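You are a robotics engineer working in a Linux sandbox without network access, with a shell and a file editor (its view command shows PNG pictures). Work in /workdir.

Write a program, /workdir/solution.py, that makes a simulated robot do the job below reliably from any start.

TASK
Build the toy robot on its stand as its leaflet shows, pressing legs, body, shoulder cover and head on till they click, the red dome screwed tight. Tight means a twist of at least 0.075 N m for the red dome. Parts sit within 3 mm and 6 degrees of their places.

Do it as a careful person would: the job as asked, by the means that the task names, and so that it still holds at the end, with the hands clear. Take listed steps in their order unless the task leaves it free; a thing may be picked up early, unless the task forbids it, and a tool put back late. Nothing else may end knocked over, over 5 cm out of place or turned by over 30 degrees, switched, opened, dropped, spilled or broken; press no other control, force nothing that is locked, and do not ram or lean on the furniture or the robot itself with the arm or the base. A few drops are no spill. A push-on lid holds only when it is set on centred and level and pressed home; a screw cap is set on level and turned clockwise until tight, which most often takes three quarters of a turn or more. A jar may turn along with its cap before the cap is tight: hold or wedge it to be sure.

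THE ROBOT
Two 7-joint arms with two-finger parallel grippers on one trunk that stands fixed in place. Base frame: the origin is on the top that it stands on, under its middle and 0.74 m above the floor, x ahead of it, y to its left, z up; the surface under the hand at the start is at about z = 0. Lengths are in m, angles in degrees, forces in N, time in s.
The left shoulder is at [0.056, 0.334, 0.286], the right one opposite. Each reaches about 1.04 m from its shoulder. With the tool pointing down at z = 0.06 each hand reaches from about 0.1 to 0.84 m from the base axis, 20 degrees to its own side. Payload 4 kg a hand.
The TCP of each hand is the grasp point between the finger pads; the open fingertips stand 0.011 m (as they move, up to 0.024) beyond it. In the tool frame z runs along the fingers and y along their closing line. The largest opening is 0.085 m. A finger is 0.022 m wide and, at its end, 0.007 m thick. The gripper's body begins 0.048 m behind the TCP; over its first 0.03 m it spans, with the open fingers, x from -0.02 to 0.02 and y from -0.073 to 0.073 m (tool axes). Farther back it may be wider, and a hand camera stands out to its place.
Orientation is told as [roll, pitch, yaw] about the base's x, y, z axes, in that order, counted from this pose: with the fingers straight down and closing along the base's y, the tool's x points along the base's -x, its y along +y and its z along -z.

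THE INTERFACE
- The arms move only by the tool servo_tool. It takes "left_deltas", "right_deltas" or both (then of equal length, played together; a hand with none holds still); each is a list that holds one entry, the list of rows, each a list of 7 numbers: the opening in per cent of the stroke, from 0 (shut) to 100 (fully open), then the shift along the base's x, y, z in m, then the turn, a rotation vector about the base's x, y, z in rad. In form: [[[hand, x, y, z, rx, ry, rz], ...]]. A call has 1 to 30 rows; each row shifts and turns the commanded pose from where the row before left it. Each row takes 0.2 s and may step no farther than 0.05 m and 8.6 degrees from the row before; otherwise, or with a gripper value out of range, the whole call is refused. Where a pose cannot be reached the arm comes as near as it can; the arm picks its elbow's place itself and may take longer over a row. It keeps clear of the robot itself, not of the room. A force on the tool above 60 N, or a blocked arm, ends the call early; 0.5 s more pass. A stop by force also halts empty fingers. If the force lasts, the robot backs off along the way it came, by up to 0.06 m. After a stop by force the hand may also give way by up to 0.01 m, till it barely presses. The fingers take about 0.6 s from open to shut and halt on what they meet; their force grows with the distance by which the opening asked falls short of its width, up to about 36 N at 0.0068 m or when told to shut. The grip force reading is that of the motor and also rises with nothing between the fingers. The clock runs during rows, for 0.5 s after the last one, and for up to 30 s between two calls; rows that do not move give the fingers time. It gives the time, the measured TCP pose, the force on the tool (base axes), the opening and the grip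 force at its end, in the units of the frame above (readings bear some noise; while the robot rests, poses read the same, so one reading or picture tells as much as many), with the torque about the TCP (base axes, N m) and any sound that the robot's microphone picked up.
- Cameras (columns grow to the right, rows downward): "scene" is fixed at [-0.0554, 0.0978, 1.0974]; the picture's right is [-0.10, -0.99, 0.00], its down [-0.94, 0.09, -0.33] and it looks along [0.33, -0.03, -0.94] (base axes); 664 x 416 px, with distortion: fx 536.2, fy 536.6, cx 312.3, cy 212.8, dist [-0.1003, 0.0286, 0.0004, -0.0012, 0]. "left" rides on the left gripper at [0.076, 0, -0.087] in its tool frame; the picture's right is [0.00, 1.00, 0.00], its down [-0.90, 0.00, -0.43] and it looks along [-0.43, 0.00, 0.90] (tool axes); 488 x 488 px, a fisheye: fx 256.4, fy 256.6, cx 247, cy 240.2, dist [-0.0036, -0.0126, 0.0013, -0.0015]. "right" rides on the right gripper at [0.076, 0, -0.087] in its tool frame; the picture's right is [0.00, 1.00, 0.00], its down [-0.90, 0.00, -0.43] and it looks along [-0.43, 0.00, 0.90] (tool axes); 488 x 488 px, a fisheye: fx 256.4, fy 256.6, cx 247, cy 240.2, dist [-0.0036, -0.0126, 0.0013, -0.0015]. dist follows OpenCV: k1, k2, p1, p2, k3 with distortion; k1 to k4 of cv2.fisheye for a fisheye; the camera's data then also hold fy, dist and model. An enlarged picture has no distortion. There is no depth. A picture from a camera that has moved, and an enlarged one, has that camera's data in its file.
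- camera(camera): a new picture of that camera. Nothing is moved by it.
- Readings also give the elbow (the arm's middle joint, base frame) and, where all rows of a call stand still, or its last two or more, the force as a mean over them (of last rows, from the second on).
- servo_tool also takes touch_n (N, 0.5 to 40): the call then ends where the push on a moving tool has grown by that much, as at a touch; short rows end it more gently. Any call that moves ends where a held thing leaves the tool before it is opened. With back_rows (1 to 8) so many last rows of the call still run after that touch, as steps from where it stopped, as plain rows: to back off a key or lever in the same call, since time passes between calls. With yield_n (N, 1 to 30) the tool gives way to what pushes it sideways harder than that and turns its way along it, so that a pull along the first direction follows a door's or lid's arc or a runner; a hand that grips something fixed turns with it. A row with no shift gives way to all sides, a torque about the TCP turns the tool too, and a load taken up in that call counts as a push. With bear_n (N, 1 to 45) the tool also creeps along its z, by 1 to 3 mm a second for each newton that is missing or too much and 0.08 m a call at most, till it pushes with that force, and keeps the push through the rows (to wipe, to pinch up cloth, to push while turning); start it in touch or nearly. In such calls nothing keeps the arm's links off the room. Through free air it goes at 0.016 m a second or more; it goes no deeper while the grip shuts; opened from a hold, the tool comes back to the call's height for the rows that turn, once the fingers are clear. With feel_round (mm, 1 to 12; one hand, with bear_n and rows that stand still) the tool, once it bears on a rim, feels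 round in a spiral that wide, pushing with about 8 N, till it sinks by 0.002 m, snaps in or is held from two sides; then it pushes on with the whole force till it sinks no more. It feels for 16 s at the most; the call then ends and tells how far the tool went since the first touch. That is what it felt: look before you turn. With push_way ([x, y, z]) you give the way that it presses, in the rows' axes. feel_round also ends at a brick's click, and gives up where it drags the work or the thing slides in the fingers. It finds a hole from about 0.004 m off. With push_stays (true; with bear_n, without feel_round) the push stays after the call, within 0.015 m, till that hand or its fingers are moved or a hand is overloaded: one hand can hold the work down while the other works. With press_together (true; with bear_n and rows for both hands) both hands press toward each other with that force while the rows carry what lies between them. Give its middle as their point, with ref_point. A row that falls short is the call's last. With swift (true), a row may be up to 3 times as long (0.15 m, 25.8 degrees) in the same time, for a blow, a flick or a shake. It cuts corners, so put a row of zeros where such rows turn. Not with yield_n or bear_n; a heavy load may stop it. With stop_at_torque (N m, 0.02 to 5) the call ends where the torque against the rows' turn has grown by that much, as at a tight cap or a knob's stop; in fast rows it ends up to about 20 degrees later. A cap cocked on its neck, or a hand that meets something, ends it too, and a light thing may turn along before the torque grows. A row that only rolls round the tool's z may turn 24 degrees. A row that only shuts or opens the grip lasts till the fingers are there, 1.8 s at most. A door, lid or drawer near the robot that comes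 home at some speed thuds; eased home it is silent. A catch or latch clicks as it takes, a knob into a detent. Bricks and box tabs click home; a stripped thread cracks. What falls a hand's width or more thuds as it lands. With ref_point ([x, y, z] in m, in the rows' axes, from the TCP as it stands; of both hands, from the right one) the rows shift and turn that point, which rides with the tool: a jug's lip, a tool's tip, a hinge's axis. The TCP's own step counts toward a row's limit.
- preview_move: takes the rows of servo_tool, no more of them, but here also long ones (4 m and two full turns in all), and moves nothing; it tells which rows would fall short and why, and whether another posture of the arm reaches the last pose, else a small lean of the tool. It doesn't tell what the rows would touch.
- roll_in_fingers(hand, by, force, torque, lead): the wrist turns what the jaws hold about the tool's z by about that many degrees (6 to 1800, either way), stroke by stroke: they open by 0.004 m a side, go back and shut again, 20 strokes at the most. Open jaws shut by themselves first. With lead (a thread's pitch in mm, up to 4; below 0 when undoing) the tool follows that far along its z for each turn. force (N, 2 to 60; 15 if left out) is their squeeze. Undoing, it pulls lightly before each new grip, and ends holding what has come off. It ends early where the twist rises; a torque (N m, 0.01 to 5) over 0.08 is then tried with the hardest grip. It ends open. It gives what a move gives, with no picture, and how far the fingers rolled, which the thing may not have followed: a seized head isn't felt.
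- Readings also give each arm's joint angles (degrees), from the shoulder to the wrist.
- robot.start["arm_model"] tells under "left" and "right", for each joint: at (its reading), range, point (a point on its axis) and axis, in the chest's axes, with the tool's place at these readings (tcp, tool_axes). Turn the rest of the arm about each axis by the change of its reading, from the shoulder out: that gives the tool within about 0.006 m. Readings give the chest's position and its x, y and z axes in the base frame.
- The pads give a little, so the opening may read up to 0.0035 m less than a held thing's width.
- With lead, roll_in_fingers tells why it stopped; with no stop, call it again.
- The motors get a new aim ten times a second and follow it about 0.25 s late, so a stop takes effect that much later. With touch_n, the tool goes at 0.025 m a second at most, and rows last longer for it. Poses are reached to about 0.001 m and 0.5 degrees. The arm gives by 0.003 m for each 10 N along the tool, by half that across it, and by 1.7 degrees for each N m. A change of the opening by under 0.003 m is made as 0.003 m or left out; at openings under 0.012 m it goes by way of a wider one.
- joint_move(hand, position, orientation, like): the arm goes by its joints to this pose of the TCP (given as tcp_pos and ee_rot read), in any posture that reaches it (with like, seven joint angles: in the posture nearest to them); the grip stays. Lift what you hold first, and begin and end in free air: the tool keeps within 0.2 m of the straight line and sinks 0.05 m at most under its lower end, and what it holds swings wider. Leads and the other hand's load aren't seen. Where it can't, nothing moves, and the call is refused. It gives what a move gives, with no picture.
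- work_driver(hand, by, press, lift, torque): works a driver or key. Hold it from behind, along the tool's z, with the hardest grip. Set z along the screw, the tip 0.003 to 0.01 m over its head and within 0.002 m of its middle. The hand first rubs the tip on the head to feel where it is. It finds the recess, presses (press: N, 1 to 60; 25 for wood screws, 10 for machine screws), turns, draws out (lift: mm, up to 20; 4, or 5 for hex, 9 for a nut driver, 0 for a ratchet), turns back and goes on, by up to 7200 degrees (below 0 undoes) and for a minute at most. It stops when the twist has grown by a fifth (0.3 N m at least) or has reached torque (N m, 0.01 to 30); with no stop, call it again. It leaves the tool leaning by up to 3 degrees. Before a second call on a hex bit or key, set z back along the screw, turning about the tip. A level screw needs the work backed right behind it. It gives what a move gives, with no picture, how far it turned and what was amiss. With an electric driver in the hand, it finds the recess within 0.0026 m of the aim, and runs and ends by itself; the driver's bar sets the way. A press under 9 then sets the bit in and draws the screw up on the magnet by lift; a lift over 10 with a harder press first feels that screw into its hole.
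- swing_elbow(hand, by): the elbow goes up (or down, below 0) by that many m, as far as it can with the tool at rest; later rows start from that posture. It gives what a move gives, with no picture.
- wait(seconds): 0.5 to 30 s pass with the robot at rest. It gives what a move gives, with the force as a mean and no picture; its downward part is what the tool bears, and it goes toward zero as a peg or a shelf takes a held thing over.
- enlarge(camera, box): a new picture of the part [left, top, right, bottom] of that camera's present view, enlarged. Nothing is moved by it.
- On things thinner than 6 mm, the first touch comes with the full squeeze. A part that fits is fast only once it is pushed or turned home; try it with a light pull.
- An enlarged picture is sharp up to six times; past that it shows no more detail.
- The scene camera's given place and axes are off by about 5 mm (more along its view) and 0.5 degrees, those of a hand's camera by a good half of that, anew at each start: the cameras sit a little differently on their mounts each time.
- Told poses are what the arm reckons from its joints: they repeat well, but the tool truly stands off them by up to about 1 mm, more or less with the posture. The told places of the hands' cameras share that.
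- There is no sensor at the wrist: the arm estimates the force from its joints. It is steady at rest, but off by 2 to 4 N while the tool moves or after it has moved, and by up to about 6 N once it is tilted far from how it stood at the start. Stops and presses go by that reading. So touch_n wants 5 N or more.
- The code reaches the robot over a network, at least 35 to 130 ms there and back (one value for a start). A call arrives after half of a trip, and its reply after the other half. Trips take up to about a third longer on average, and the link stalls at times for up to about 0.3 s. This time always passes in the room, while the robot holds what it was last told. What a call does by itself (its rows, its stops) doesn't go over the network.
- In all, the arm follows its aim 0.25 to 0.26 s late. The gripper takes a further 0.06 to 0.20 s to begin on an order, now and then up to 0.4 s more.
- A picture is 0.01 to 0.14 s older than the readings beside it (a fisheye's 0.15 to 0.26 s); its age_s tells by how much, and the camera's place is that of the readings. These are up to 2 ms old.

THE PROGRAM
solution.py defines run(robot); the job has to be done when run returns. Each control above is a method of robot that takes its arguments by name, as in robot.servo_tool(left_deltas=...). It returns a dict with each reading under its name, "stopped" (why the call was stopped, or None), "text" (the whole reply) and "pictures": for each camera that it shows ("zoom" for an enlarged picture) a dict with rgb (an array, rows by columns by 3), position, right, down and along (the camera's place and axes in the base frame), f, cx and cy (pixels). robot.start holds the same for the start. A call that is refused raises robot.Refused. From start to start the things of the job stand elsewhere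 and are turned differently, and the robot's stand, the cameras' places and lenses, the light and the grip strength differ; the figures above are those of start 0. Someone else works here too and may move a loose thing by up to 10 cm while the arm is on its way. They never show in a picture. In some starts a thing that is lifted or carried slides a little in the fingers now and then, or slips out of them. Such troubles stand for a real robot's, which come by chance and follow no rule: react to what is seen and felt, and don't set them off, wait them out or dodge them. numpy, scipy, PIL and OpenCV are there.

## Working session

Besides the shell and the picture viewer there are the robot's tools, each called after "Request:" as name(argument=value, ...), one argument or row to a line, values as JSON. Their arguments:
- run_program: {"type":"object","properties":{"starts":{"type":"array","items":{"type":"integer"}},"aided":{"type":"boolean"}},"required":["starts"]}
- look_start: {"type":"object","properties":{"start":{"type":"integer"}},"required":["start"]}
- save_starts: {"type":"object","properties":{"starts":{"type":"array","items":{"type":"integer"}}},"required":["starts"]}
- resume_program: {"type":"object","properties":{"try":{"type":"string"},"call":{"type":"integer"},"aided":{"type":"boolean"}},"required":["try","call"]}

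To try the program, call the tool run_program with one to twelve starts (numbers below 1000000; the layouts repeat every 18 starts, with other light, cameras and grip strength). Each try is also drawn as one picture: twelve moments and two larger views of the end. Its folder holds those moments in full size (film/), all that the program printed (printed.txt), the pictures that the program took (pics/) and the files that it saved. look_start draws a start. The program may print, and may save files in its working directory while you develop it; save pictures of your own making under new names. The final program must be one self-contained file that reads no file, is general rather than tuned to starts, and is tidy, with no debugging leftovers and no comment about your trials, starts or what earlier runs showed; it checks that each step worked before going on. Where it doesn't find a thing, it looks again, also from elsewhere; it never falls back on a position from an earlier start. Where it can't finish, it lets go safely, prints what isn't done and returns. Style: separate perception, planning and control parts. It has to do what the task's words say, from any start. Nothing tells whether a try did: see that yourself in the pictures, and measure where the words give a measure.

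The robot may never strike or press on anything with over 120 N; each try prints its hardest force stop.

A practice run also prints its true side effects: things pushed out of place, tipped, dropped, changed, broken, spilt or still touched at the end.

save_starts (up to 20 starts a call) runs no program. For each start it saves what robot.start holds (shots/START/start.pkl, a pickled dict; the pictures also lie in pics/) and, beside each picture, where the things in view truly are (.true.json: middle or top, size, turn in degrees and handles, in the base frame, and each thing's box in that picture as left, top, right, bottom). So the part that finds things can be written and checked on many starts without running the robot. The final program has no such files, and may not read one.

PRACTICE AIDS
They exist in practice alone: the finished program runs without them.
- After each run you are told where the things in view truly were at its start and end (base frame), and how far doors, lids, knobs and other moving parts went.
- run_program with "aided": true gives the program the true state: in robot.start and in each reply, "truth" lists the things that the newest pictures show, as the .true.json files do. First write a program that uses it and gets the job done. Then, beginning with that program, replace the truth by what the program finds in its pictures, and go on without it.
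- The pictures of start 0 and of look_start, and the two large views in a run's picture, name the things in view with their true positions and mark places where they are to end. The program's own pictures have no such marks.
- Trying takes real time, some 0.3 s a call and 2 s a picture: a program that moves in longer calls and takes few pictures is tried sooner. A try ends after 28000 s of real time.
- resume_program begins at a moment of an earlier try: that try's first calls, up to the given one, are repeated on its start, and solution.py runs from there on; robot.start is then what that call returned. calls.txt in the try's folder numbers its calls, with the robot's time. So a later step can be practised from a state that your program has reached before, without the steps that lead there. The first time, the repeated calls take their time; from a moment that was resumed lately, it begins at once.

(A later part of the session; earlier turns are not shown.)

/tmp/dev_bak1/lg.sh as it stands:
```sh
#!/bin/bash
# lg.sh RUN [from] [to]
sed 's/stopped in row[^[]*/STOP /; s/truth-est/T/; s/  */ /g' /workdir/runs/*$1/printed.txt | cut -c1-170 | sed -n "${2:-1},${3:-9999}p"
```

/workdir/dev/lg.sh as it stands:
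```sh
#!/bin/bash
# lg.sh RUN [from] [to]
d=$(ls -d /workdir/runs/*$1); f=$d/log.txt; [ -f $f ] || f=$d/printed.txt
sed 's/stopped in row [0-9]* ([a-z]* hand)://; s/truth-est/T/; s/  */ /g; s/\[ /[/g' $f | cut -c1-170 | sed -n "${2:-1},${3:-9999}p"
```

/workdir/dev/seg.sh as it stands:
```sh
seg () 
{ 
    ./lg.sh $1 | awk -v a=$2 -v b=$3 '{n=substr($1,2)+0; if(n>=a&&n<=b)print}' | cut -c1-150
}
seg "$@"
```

View /workdir/pics/m1.png

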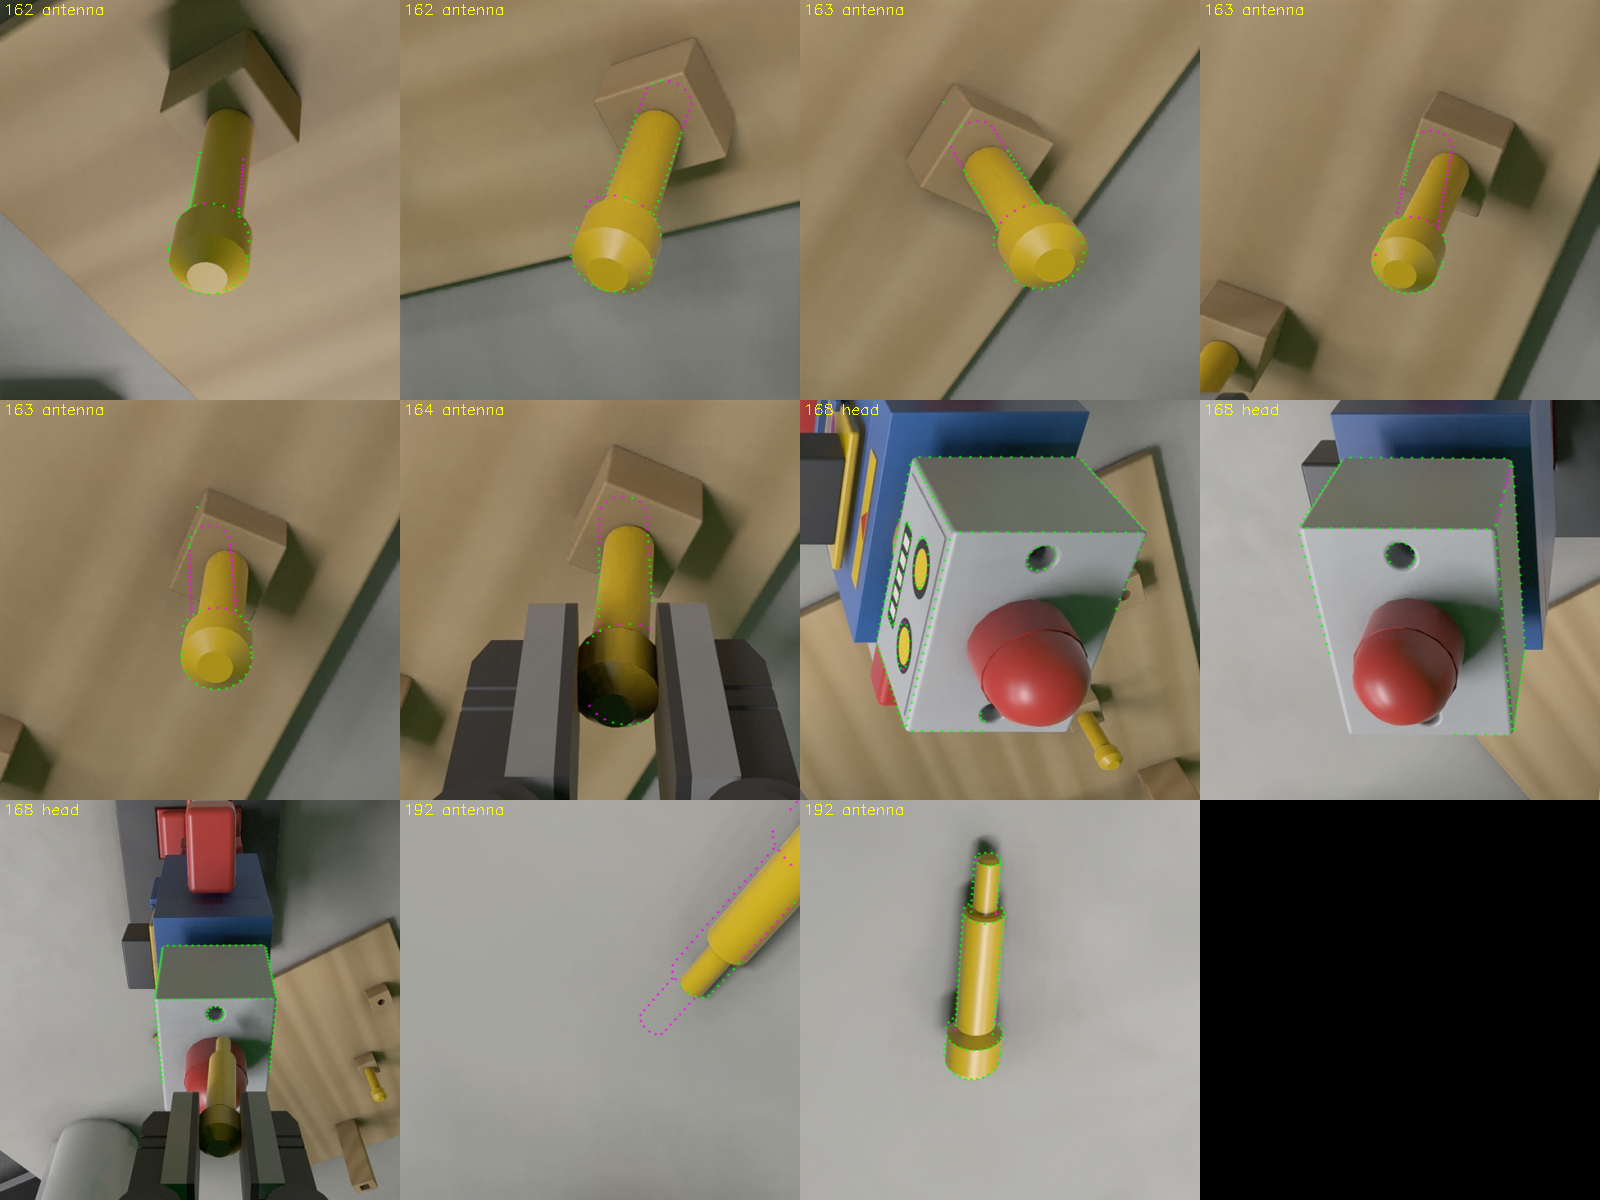

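View /workdir/pics/m.png

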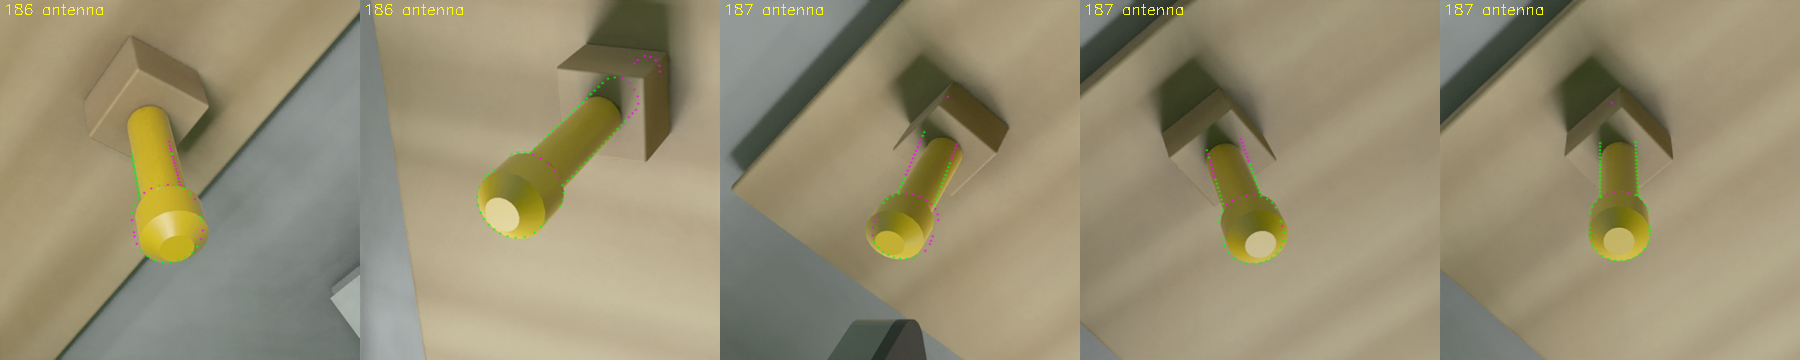

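```bash
cd /workdir/dev; python3 dv.py 037_start109 61,62,68 3 560; cat b_models.py | sed -n 1,75p
```

```text
def holder(x, y, size, top, hole=None, circular=False):
    """A wooden holder on a board, with the hole in its top."""
    pieces = [block(around(x, size[0]), around(y, size[1]), (9, top), WOOD, 0.3)]
    return pieces + ([mark(EZ, around(x, hole[0]), around(y, hole[1]), (top, top), circular=circular)] if hole else [])


SIDES = (-1, 1)
SHAPES = {
    'stand': Shape(block(150, 110, (0, 18), DARK), *[mark(EZ, around(s * 25, 33.2), 57.2, (18, 18)) for s in SIDES],
                   mark(-EY, 80, (-55, -55), (3, 15), YELLOW), step=3.0),
    'foot': Shape(block(32, 56, (0, 9), RED, 0.8), block(32, (-8, 26), (9, 24), RED),
                  block(30, (-26, -9), (6, 15), RED, 2.5), mark(EZ, 13.2, around(8, 13.2), (24, 24))),
    'leg': Shape(block(21, 21, (11, 51), GREY, 1.5), block(12, 12, (0, 11), GREY, 1.0), post(10, (51, 62), GREY, 0.8),
                 *[block(22, 22, around(z, 2), DARK, 0.3) for z in (26, 31, 36)], turns=4),
    'hip': Shape(block(78, 34, (0, 18), RED, 0.8), block(30, 16, (18, 28), RED, 0.8),
                 *[mark(-EZ, around(s * 25, 11), 11, (0, 0), circular=True) for s in SIDES], turns=2),
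    'body': Shape(block(70, 50, (0, 62), BLUE, 0.3), block(12, (-17.6, -10.4), (62, 70), BLUE, 0.8),
                  *[block((s * 35, s * 53), 22, (30, 50), BLUE) for s in SIDES],
                  *[block((s * 22.5, s * 25.5), (-31, -25), (10, 38), BLUE, 0.3) for s in SIDES],
                  *[block((s * 18.5, s * 22.5), (-31, -29), (10, 38), BLUE, 0.3) for s in SIDES],
                  block(51, (-31, -25), (7, 10), BLUE, 0.3),
                  *[mark(EZ, around(s * 45.2, 8.8), 9.2, (50, 50)) for s in SIDES],
                  *[mark(EZ, around(s * 17.5, 15), around(7, 15), (62, 62), circular=True) for s in SIDES],
                  mark(-EZ, 31, 17, (0, 0)), step=2.5),
    'battery': Shape(post(14, (0, 36), GREEN), post(14, (36, 48.5), ANY), post(5.5, (48.5, 50), ANY), step=1.5,
                     turns=0),
    'panel': Shape(block(44, (-3, 0), (0, 50), YELLOW, 0.8), block(28, (-18, -3), (29, 49), DARK, 1.0),
                   *[mark(-EY, around(x, 8.2), (-3, -3), around(17, 8.2), ANY, True) for x in (-10.6, 0, 10.6)],
                   mark(-EY, 17.6, (-18, -18), around(38.7, 17.6), ANY, True)),
    'cover': Shape(block(70, 50, (0, 20), BLUE, 0.3), block(14, 14, (20, 42), GREY, 0.8),
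                   mark(-EY, 40, (-25, -25), (5, 15), YELLOW), step=2.5),
    'arm': Shape(block(16, 16, (18, 72), GREY, 1.5), block((-10, 24), 20, (72, 90), RED, 2.5),
                 block(around(17, 8), 8, (58, 72), RED, 0.8), block(12, 24, (13.5, 18), RED, 1.0),
                 *[block(12, (s * 7.5, s * 12), (0, 13.5), RED, 1.0) for s in SIDES],
                 *[block(17, 17, around(z, 1.6), DARK, 0.3) for z in (41, 46)]),
    'collar': Shape(post(36, (0, 10), YELLOW, 0.2), mark(EZ, 21, 21, (10, 10), circular=True),
                    mark(-EZ, 21, 21, (0, 0), circular=True), turns=0, reversible=True),
    'head': Shape(block(56, 42, (0, 40), GREY, 0.8), post(5, (40, 48.5), ANY, 0.8),
                  *[mark(EZ, around(s * 21.7, 6), 6, (40, 40), circular=True) for s in SIDES],
                  *[mark(-EY, around(s * 12, 12), (-21, -21), around(24.7, 12), YELLOW, True) for s in SIDES],
                  mark(-EY, 28, (-21, -21), (6.3, 13.4)), step=2.5),
    'dome': Shape(post(22, (0, 12.5), RED, 0.5), post(20.6, (2, 24.4), RED, 10.0), step=1.5, turns=0),
    'antenna': Shape(post(8, (12, 42), YELLOW), post(5, (0, 12), YELLOW), post(12, (42, 52), YELLOW, 3.5), step=1.5,
                     turns=0),
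    'board': Shape(block(230, 260, (0, 9), WOOD, 0.3), step=4.0, turns=2),
    'slot board': Shape(block(230, 260, (0, 9), WOOD, 0.3), *holder(-75, 70, (18, 60), 26.5, (3.8, 45.4)),
                        *[p for y in (-100, -40) for p in holder(10, y, (28, 28), 23, (13.2, 13.2))],
                        *[p for y in (55, 105) for p in holder(-5, y, (26, 26), 26, (15.2, 15.2), True)], step=4.0),
    'post board': Shape(block(230, 260, (0, 9), WOOD, 0.3), *holder(85, 70, (18, 18), 23), *holder(50, 0, (18, 18), 23),
                        *[p for x in (0, 80) for p in holder(x, -81.4, (21.6, 16), 89.4, (9, 9))], step=4.0),
    'leaflet': Shape(block(418, (0, 4), (0, 296), GREY, 0.3),
                     *[mark(-EY, around(x, 79), (0, 0), (6.3, 92)) for x in range(-160, 161, 80)], step=8.0),
}
# Things that stand level on the table: their pose when unturned, their usual turn and how far that may be off.
FURNISHINGS = {'board': (pose(), 0, 10), 'post board': None, 'slot board': None, 'stand': (pose(), 0, 180),
               'toy': (pose(), 0, 180), 'leaflet': (pose(turn(EX, -30.0), (0, 0, 0.007)), -90, 8)}
COUNTS = {'body': 1, 'cover': 1, 'hip': 1, 'foot': 2, 'panel': 1, 'collar': 1, 'antenna': 2, 'head': 1, 'arm': 2,
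          'dome': 1, 'battery': 2, 'leg': 2}


class Joint(NamedTuple):
    """Where parts of a kind sit on their host, how deep they enter it, how far they may slide home by themselves,
    and which later part keeps them from coming off."""
    host: str
    places: list
    entry: float
    drop: float = 0.0
    clicks: bool = False
    screws: bool = False
    peg: tuple = (0.0, 0.0, 0.0)
    keeper: str = None

    @property
```

View /workdir/pics/m.png

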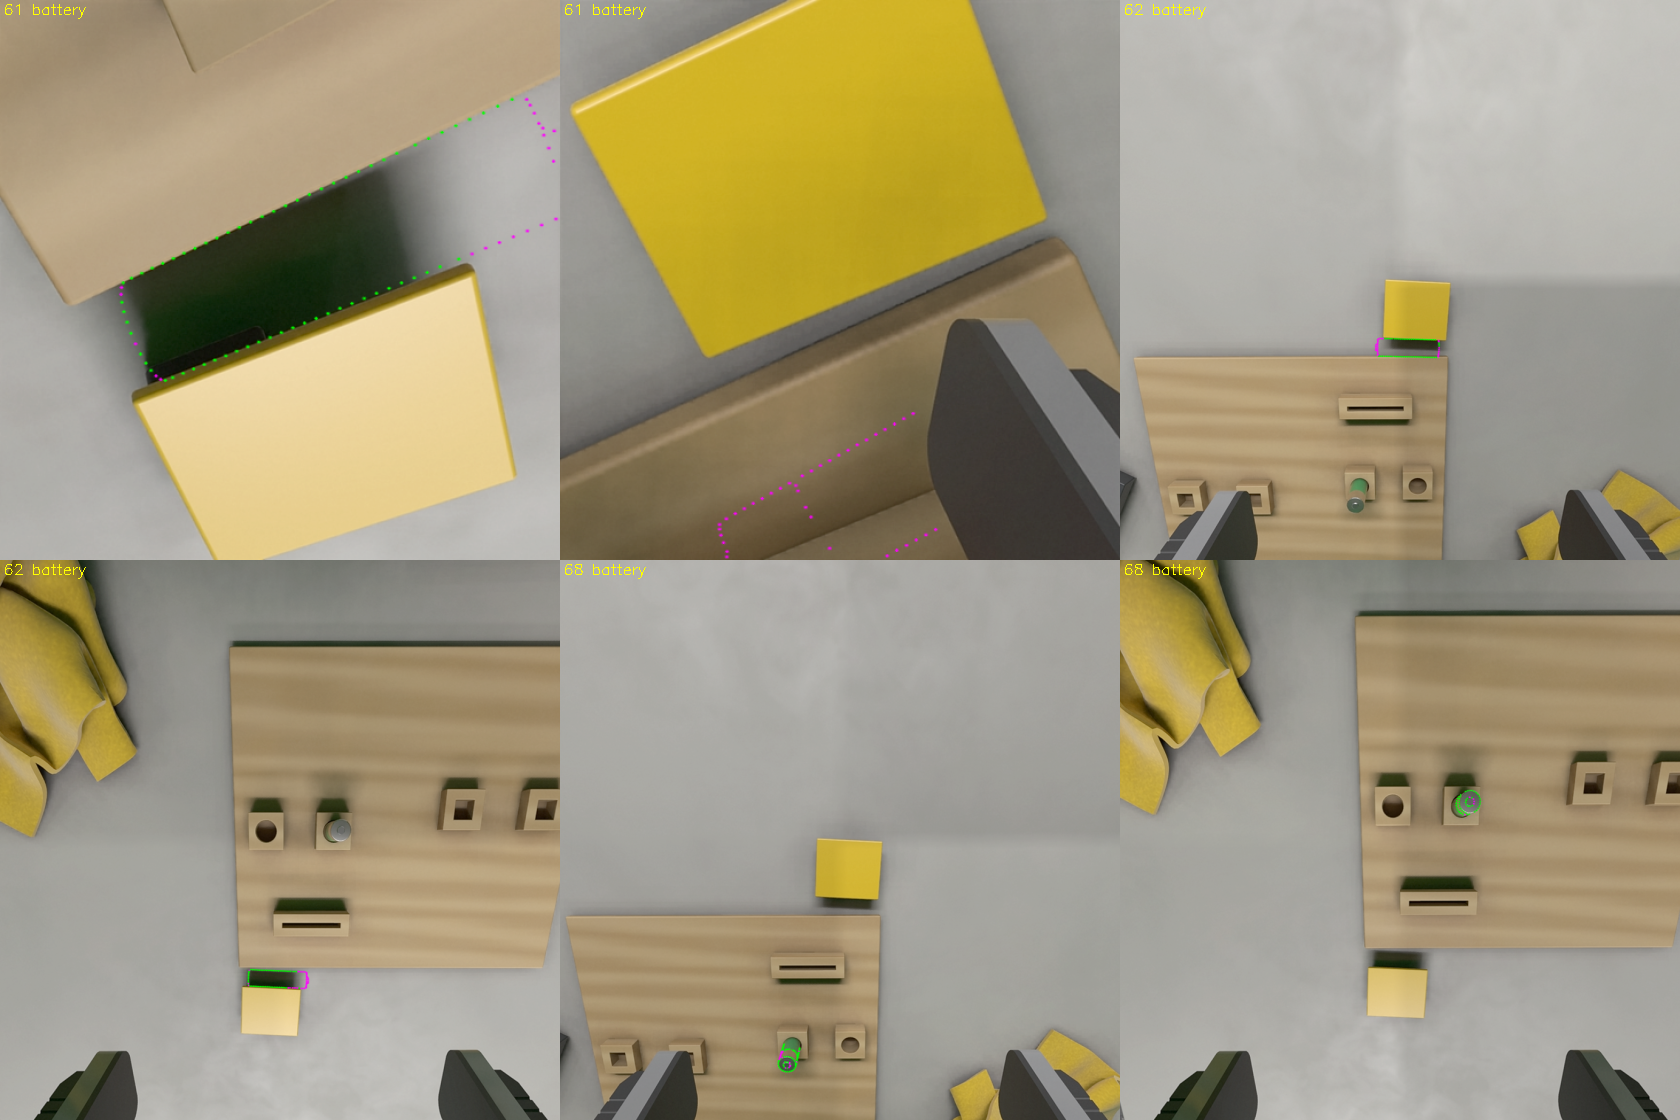

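```bash
cd /workdir/dev; sed -n 75,130p b_models.py; ./seg.sh 037_start110 726 800 | grep -v follow; python3 dv.py 037_start110 $(./seg.sh 037_start110 745 796 | grep "hold\|seated\|host" | awk '{print $5}' | tail -4 | paste -sd,) 4 400
```

```text
    @property
    def mouth(self):
        return self.peg + self.entry * EZ

    @property
    def fastens(self):
        return self.clicks or self.screws


def at(x, y, z, degrees=0.0):
    return pose(turn(EZ, degrees), MM * np.array([x, y, z]))


ARM_PEG = (17 * MM, 0.0, 58 * MM)
LEAFLET = {
    'foot': Joint('stand', [at(s * 25, 0, 12) for s in SIDES], 6 * MM, keeper='leg'),
    'leg': Joint('foot', [at(0, 8, 13)], 11 * MM, clicks=True),
    'hip': Joint('leg', [at(0, 0, 51)], 11 * MM, keeper='body'),
    'body': Joint('hip', [at(0, 0, 18)], 10 * MM, clicks=True),
    'battery': Joint('body', [at(s * 17.5, 7, 26) for s in SIDES], 36 * MM, 7 * MM, keeper='cover'),
    'panel': Joint('body', [at(0, -25.5, 10)], 28 * MM, 20 * MM, keeper='cover'),
    'cover': Joint('body', [at(0, 0, 62)], 8 * MM, clicks=True),
    'arm': Joint('body', [at(-62.2, 0, -22), at(62.2, 0, -22, 180.0)], 14 * MM, peg=ARM_PEG),
    'collar': Joint('cover', [at(0, 0, 20)], 22 * MM, 14 * MM, keeper='head'),
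    'head': Joint('cover', [at(0, 0, 30)], 12 * MM, clicks=True),
    'dome': Joint('head', [at(0, 0, 40)], 8.5 * MM, screws=True),
    'antenna': Joint('head', [at(s * 21.7, 0, 28) for s in SIDES], 12 * MM),
}
HOLDERS = {
    'arm': Joint('post board', [at(x, -81.4 - s * 17, 17.4, s * 90.0) for x in (0, 80) for s in SIDES], 14 * MM,
                 peg=ARM_PEG),
    'panel': Joint('slot board', [at(-75 + s * 1.5, 70, 10, -s * 90.0) for s in SIDES], 16.5 * MM, 8 * MM),
}
[726 1061s] seated battery 79 3 [-0.08 -0.87 0.5 ] [-1.72 -2.14 0.07] share 0.73 T [-1.82 1.07 -1.14] tilt 0 yaw 62.0
[726 1061s] ===== panel cpu 93 rss 544
[734 1079s] examine panel 80 2 [0.32 -0.95 -0.32] [0.7 1.19 179.91] share 0.74 T [0.13 0.12 -0.14] tilt 90 yaw 12.0
[746 1109s] take panel 81 3 [-0.22 -0.44 0.18] [-0.5 0.01 0.02] share 0.65 T [0.35 0.56 -0.33] tilt 90 yaw 12.0 left tilt 45 w 44
[751 1117s] gripped 0.0441 0.044 [0.22 0.1 -0.23] [-0.14 0.15 0.19]
[753 1118s] hold panel 82 [1.29 0.35 0.68] [0. 0. -0.] share 0.70 T [0.07 0.98 0.26] tilt 90 yaw 12.0
[756 1132s] placing body [309.64 543.29 104.62] drop 20 tilt 45
[758 1133s] hold panel 83 [0.92 -0.14 0.5 ] [-0. -0. 0.] share 0.97 T [-0.4 0.37 -0.19] tilt 1 yaw -99.0
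[766 1141s] host body 84 2 [0.62 0.14 -0.02] [-0. 0.07 -0.6 ] share 0.75 T [-1.47 0.18 -0.61] tilt 0 yaw -100.0
[776 1152s] host body 85 2 [-0.12 0.3 -0.26] [0.04 -0.03 0.53] share 0.74 T [-1.35 -0.13 -0.35] tilt 0 yaw -99.0
[779 1156s] hold panel 86 [0.4 -0.91 0.21] [-0. 0. 0.] share 0.90 T [-5.21 0.08 2.77] tilt 15 yaw -99.0
[779 1156s] host body 87 3 [-0.04 -0.08 -0.05] [-0.01 0.05 0. ] share 0.71 T [-1.32 -0.04 -0.3 ] tilt 0 yaw -99.0
[783 1161s] probe [-0. -0.] [-0.91 -0.22 19.79] entry 28.0 shown 0.65
[784 1162s] SOUND thud, thud
[795 1173s] seated panel 88 3 [2.13 -0.38 3.32] [0.85 4.02 0.06] share 0.09 T [-60.36 48.24 -123.64] tilt 90 yaw -175.0
[795 1173s] Setback: the panel does not sit in its place
[795 1173s] ===== panel cpu 102 rss 544
```

View /workdir/pics/m.png

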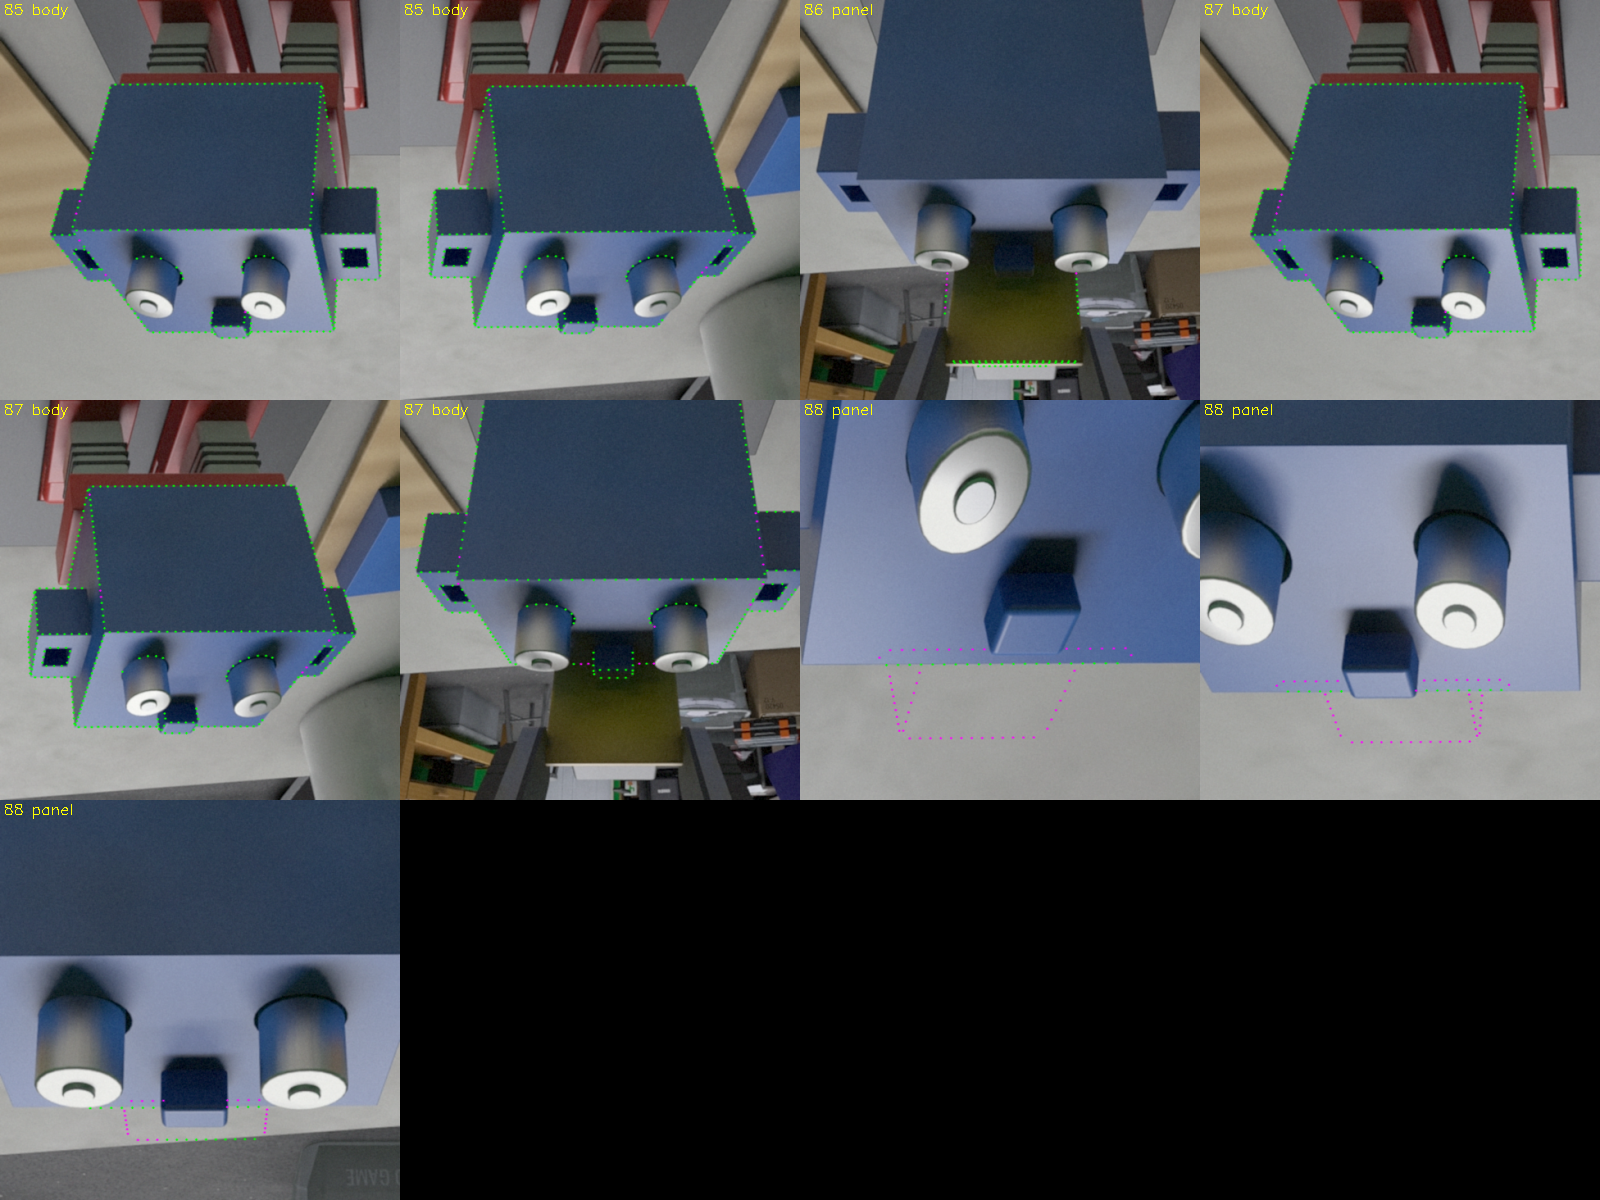

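```bash
cd /workdir/dev; ./seg.sh 037_start108 560 600 | grep -v follow; ./seg.sh 037_start124 340 372 | grep -v follow;  ./seg.sh 036_start118 630 668 | grep -v follow; for r in "037_start108 560 600" "037_start124 340 372" "036_start118 630 668"; do set -- $r; python3 dv.py $1 $(./seg.sh $r | grep "host" | awk '{print $5}' | tail -1 | paste -sd,) 3 400; cp ../pics/m.png /tmp/m_$1.png; done; python3 dv.py 037_start115 54 3 400; python3 -c "
import cv2,numpy as np
ims=[cv2.imread(f) for f in ['/tmp/m_037_start108.png','/tmp/m_037_start124.png','/tmp/m_036_start118.png','/workdir/pics/m.png']]
cv2.imwrite('/workdir/pics/m.png',np.vstack(ims))"
```

```text
[563 839s] take body 55 3 [-0.6 0.76 0.46] [0.07 0.05 -0.02] share 0.72 T [0.38 0.03 -0.93] tilt 86 yaw -108.0 left tilt 26 w 70
[568 846s] gripped 0.0699 0.07 [-0.44 -0.72 0.36] [0.21 -0.04 0.3 ]
[573 848s] hold body 56 [-0.24 0.42 -0.09] [0. -0.02 0. ] share 0.76 T [0.28 0.3 -1.13] tilt 87 yaw -109.0
[577 865s] placing hip [267.4 104.23 94.9 ] drop 0 tilt 60
[582 866s] hold body 57 [-0.14 -0.39 -0.54] [-0.09 -0.25 -0.08] share 0.79 T [-2. 0.32 -0.21] tilt 0 yaw -91.0
[590 875s] host hip 58 2 [1.74 -0.14 -0.42] [0.11 -0.12 0.03] share 0.42 T [-2.11 -0.13 -0.49] tilt 0 yaw -91.0
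[596 878s] hold body 59 [0.07 0.06 -0.28] [0. 0.08 -0. ] share 0.96 T [-1.71 0.36 -0.21] tilt 0 yaw -91.0
[596 878s] host hip 60 3 [-0.01 -0.02 0.29] [0.09 0.44 -0. ] share 0.20 T [-2.1 -0.11 -0.78] tilt 0 yaw -91.0
[599 884s] REFUSED [12. 48. -24. 81. -14. 105. 147.] [45. 42. -2. 85. 12. 99. 9.] [0.32 0.14 0.2 ] it found no way there; nothing moved
[600 886s] trace [0.06 0.2 -0.65] [1. -0. 2. 0. -1. 0. 1.]
[341 462s] take leg 28 3 [-0.03 0.34 0.61] [0.03 0.63 0.21] share 0.70 T [-0.44 -1.52 -0.59] tilt 90 yaw -70.0 left tilt 1 w 10
[346 468s] gripped 0.0101 0.01 [0.93 -0.21 0.04] [0.1 0.11 -0.18]
[348 470s] hold leg 29 [-0.09 -0.19 -0.1 ] [-0. -0. -0.] share 0.55 T [-0.17 -1.38 -0.68] tilt 90 yaw -100.0
[352 482s] placing foot [272.98 513.38 25.84] drop 0 tilt 90
[354 483s] reimprint 46 63
[354 483s] hold leg 30 [-0.32 -1.61 -0.33] [0.02 0.02 -0.16] share 0.66 T [1.27 -1.67 -0.66] tilt 1 yaw 172.0
[362 491s] host foot 31 2 [-2.31 -0.17 1.52] [-0.61 -0.58 0.83] share 0.11 T [2.18 -1.09 -2.34] tilt 0 yaw 172.0
[367 503s] placing table [221.39 709.04 20. ] drop 0 tilt 0
[369 504s] hold leg 32 [0.02 1.53 0.05] [0.04 0.35 -0. ] share 0.95 T [0.81 -0.13 -1. ] tilt 90 yaw 8.0
[372 507s] hold leg 33 [0.12 0.38 0.13] [0. -0. 0.] share 0.97 T [0.96 -0.83 -1.39] tilt 90 yaw 70.0
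[634 942s] take battery 67 3 [0.58 -0.13 -0.31] [-0.05 -0.53 -0.02] share 0.63 T [-1.32 -0.67 -0.25] tilt 90 yaw 86.0 left tilt 4 w 14
[639 949s] gripped 0.0136 0.014 [0. 0.63 -1.26] [0.46 -0.01 -0.32]
[641 950s] hold battery 68 [-0.29 -0.61 -0.3 ] [0. 0. -0.] share 0.62 T [-1.03 -0.69 -0.45] tilt 90 yaw 86.0
[645 967s] placing body [307.79 21.72 120.71] drop 7 tilt 90
[647 968s] hold battery 69 [-1.21 -0.27 -1.22] [0. 0. 0.] share 0.94 T [-0.93 -1.1 0.5 ] tilt 0 yaw 33.0
[655 974s] host body 70 2 [-0.38 2.69 -0.4 ] [0.31 -0.47 0. ] share 0.24 T [-1.22 -2.81 -0.3 ] tilt 0 yaw -96.0
[658 978s] hold battery 71 [0.05 0.5 0.06] [0. -0. 0.] share 0.98 T [-0.79 -1.49 -0.26] tilt 0 yaw 33.0
[658 978s] host body 72 3 [0.03 0.04 0.15] [0.37 0.04 -0.04] share 0.21 T [-1.25 -2.85 -0.45] tilt 0 yaw -96.0
[663 992s] placing table [420. -21.88 7. ] drop 0 tilt 0
[665 993s] hold battery 73 [1.11 1.74 1.21] [-0. 0. -0.] share 0.90 T [-1.6 -0.89 -0.2 ] tilt 90 yaw -180.0
[668 996s] hold battery 74 [-0.04 0.19 -0.04] [-0.01 0.34 -0.11] share 0.93 T [-2.01 -1.06 -0.35] tilt 90 yaw 180.0Traceback (most recent call last):
  File "<string>", line 4, in <module>
    cv2.imwrite('/workdir/pics/m.png',np.vstack(ims))
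                                      ~~~~~~~~~^^^^^
    return _nx.concatenate(arrs, 0, dtype=dtype, casting=casting)
           ~~~~~~~~~~~~~~~^^^^^^^^^^^^^^^^^^^^^^^^^^^^^^^^^^^^^^^
ValueError: all the input array dimensions except for the concatenation axis must match exactly, but along dimension 1, the array at index 0 has size 1200 and the array at index 1 has size 800
```

View /workdir/pics/m.png

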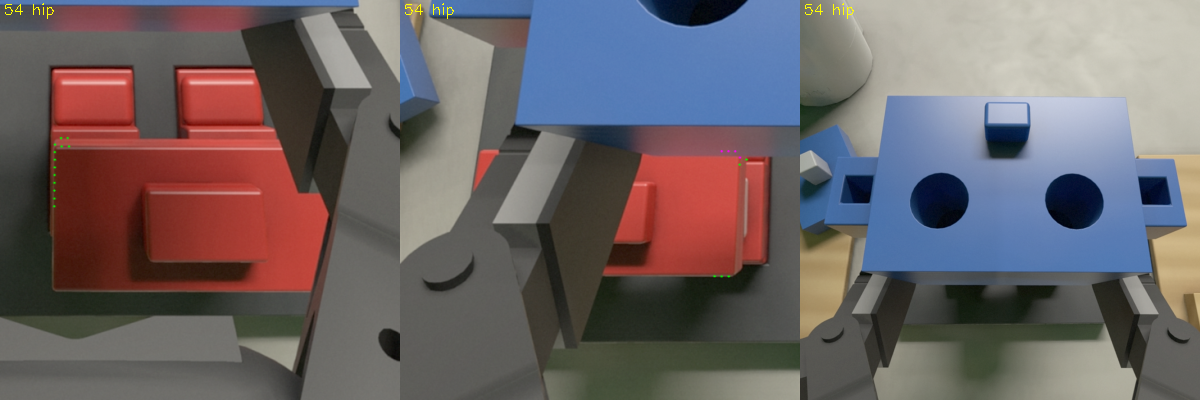

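```bash
cd /workdir/dev; grep -n "copy\b\|\.mask\|view\.hand\|\.hand\b" [a-h]_*.py | cut -c1-170; python3 -c "
import cv2,numpy as np
ims=[cv2.imread(f) for f in ['/tmp/m_037_start108.png','/tmp/m_037_start124.png','/tmp/m_036_start118.png']]
cv2.imwrite('/workdir/pics/m.png',np.vstack([np.pad(i,((0,0),(0,1200-i.shape[1]),(0,0))) for i in ims]))"
```

```text
a_geometry.py:6:import copy
b_shapes.py:72:        R, piece = np.round(T[:3, :3]), copy.copy(self)
c_fit.py:18:        self.rgb, self.mount, self.hand = np.ascontiguousarray(picture['rgb']), mount, hand
c_fit.py:49:        return Boxes.join([self.hand, blockers.grown(-0.6 * MM)]).hide(points, self.eye)
c_search.py:73:        self.hidden |= self.covered(view, view.hand)
d_kinematics.py:95:        q = q.copy()
d_kinematics.py:178:        self.chain, self.obstacles, self.hand = chain, obstacles, hand
d_kinematics.py:186:        return self.chain.room(q, self.obstacles, self.hand) > wanted
e_plan.py:326:            posture = arm.entrance(tool, [-STANDOFF * tool[:3, 2], STANDOFF * EZ], self.hand(grasp), self.obstacles,
e_plan.py:344:        arm, loaded = pick.arm, Boxes.join([self.hand(pick.grasp), self.part.shape.boxes.at(inverse(pick.hold))])
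e_plan.py:374:        tool, hand = shifted(placing.pose, placing.drop * EZ) @ pick.hold, self.hand(pick.grasp)
g_crew.py:168:        counts = [edges_shown(things, focus, goal, Boxes.join([hand.mask.at(goal), others])) for goal in goals]
```

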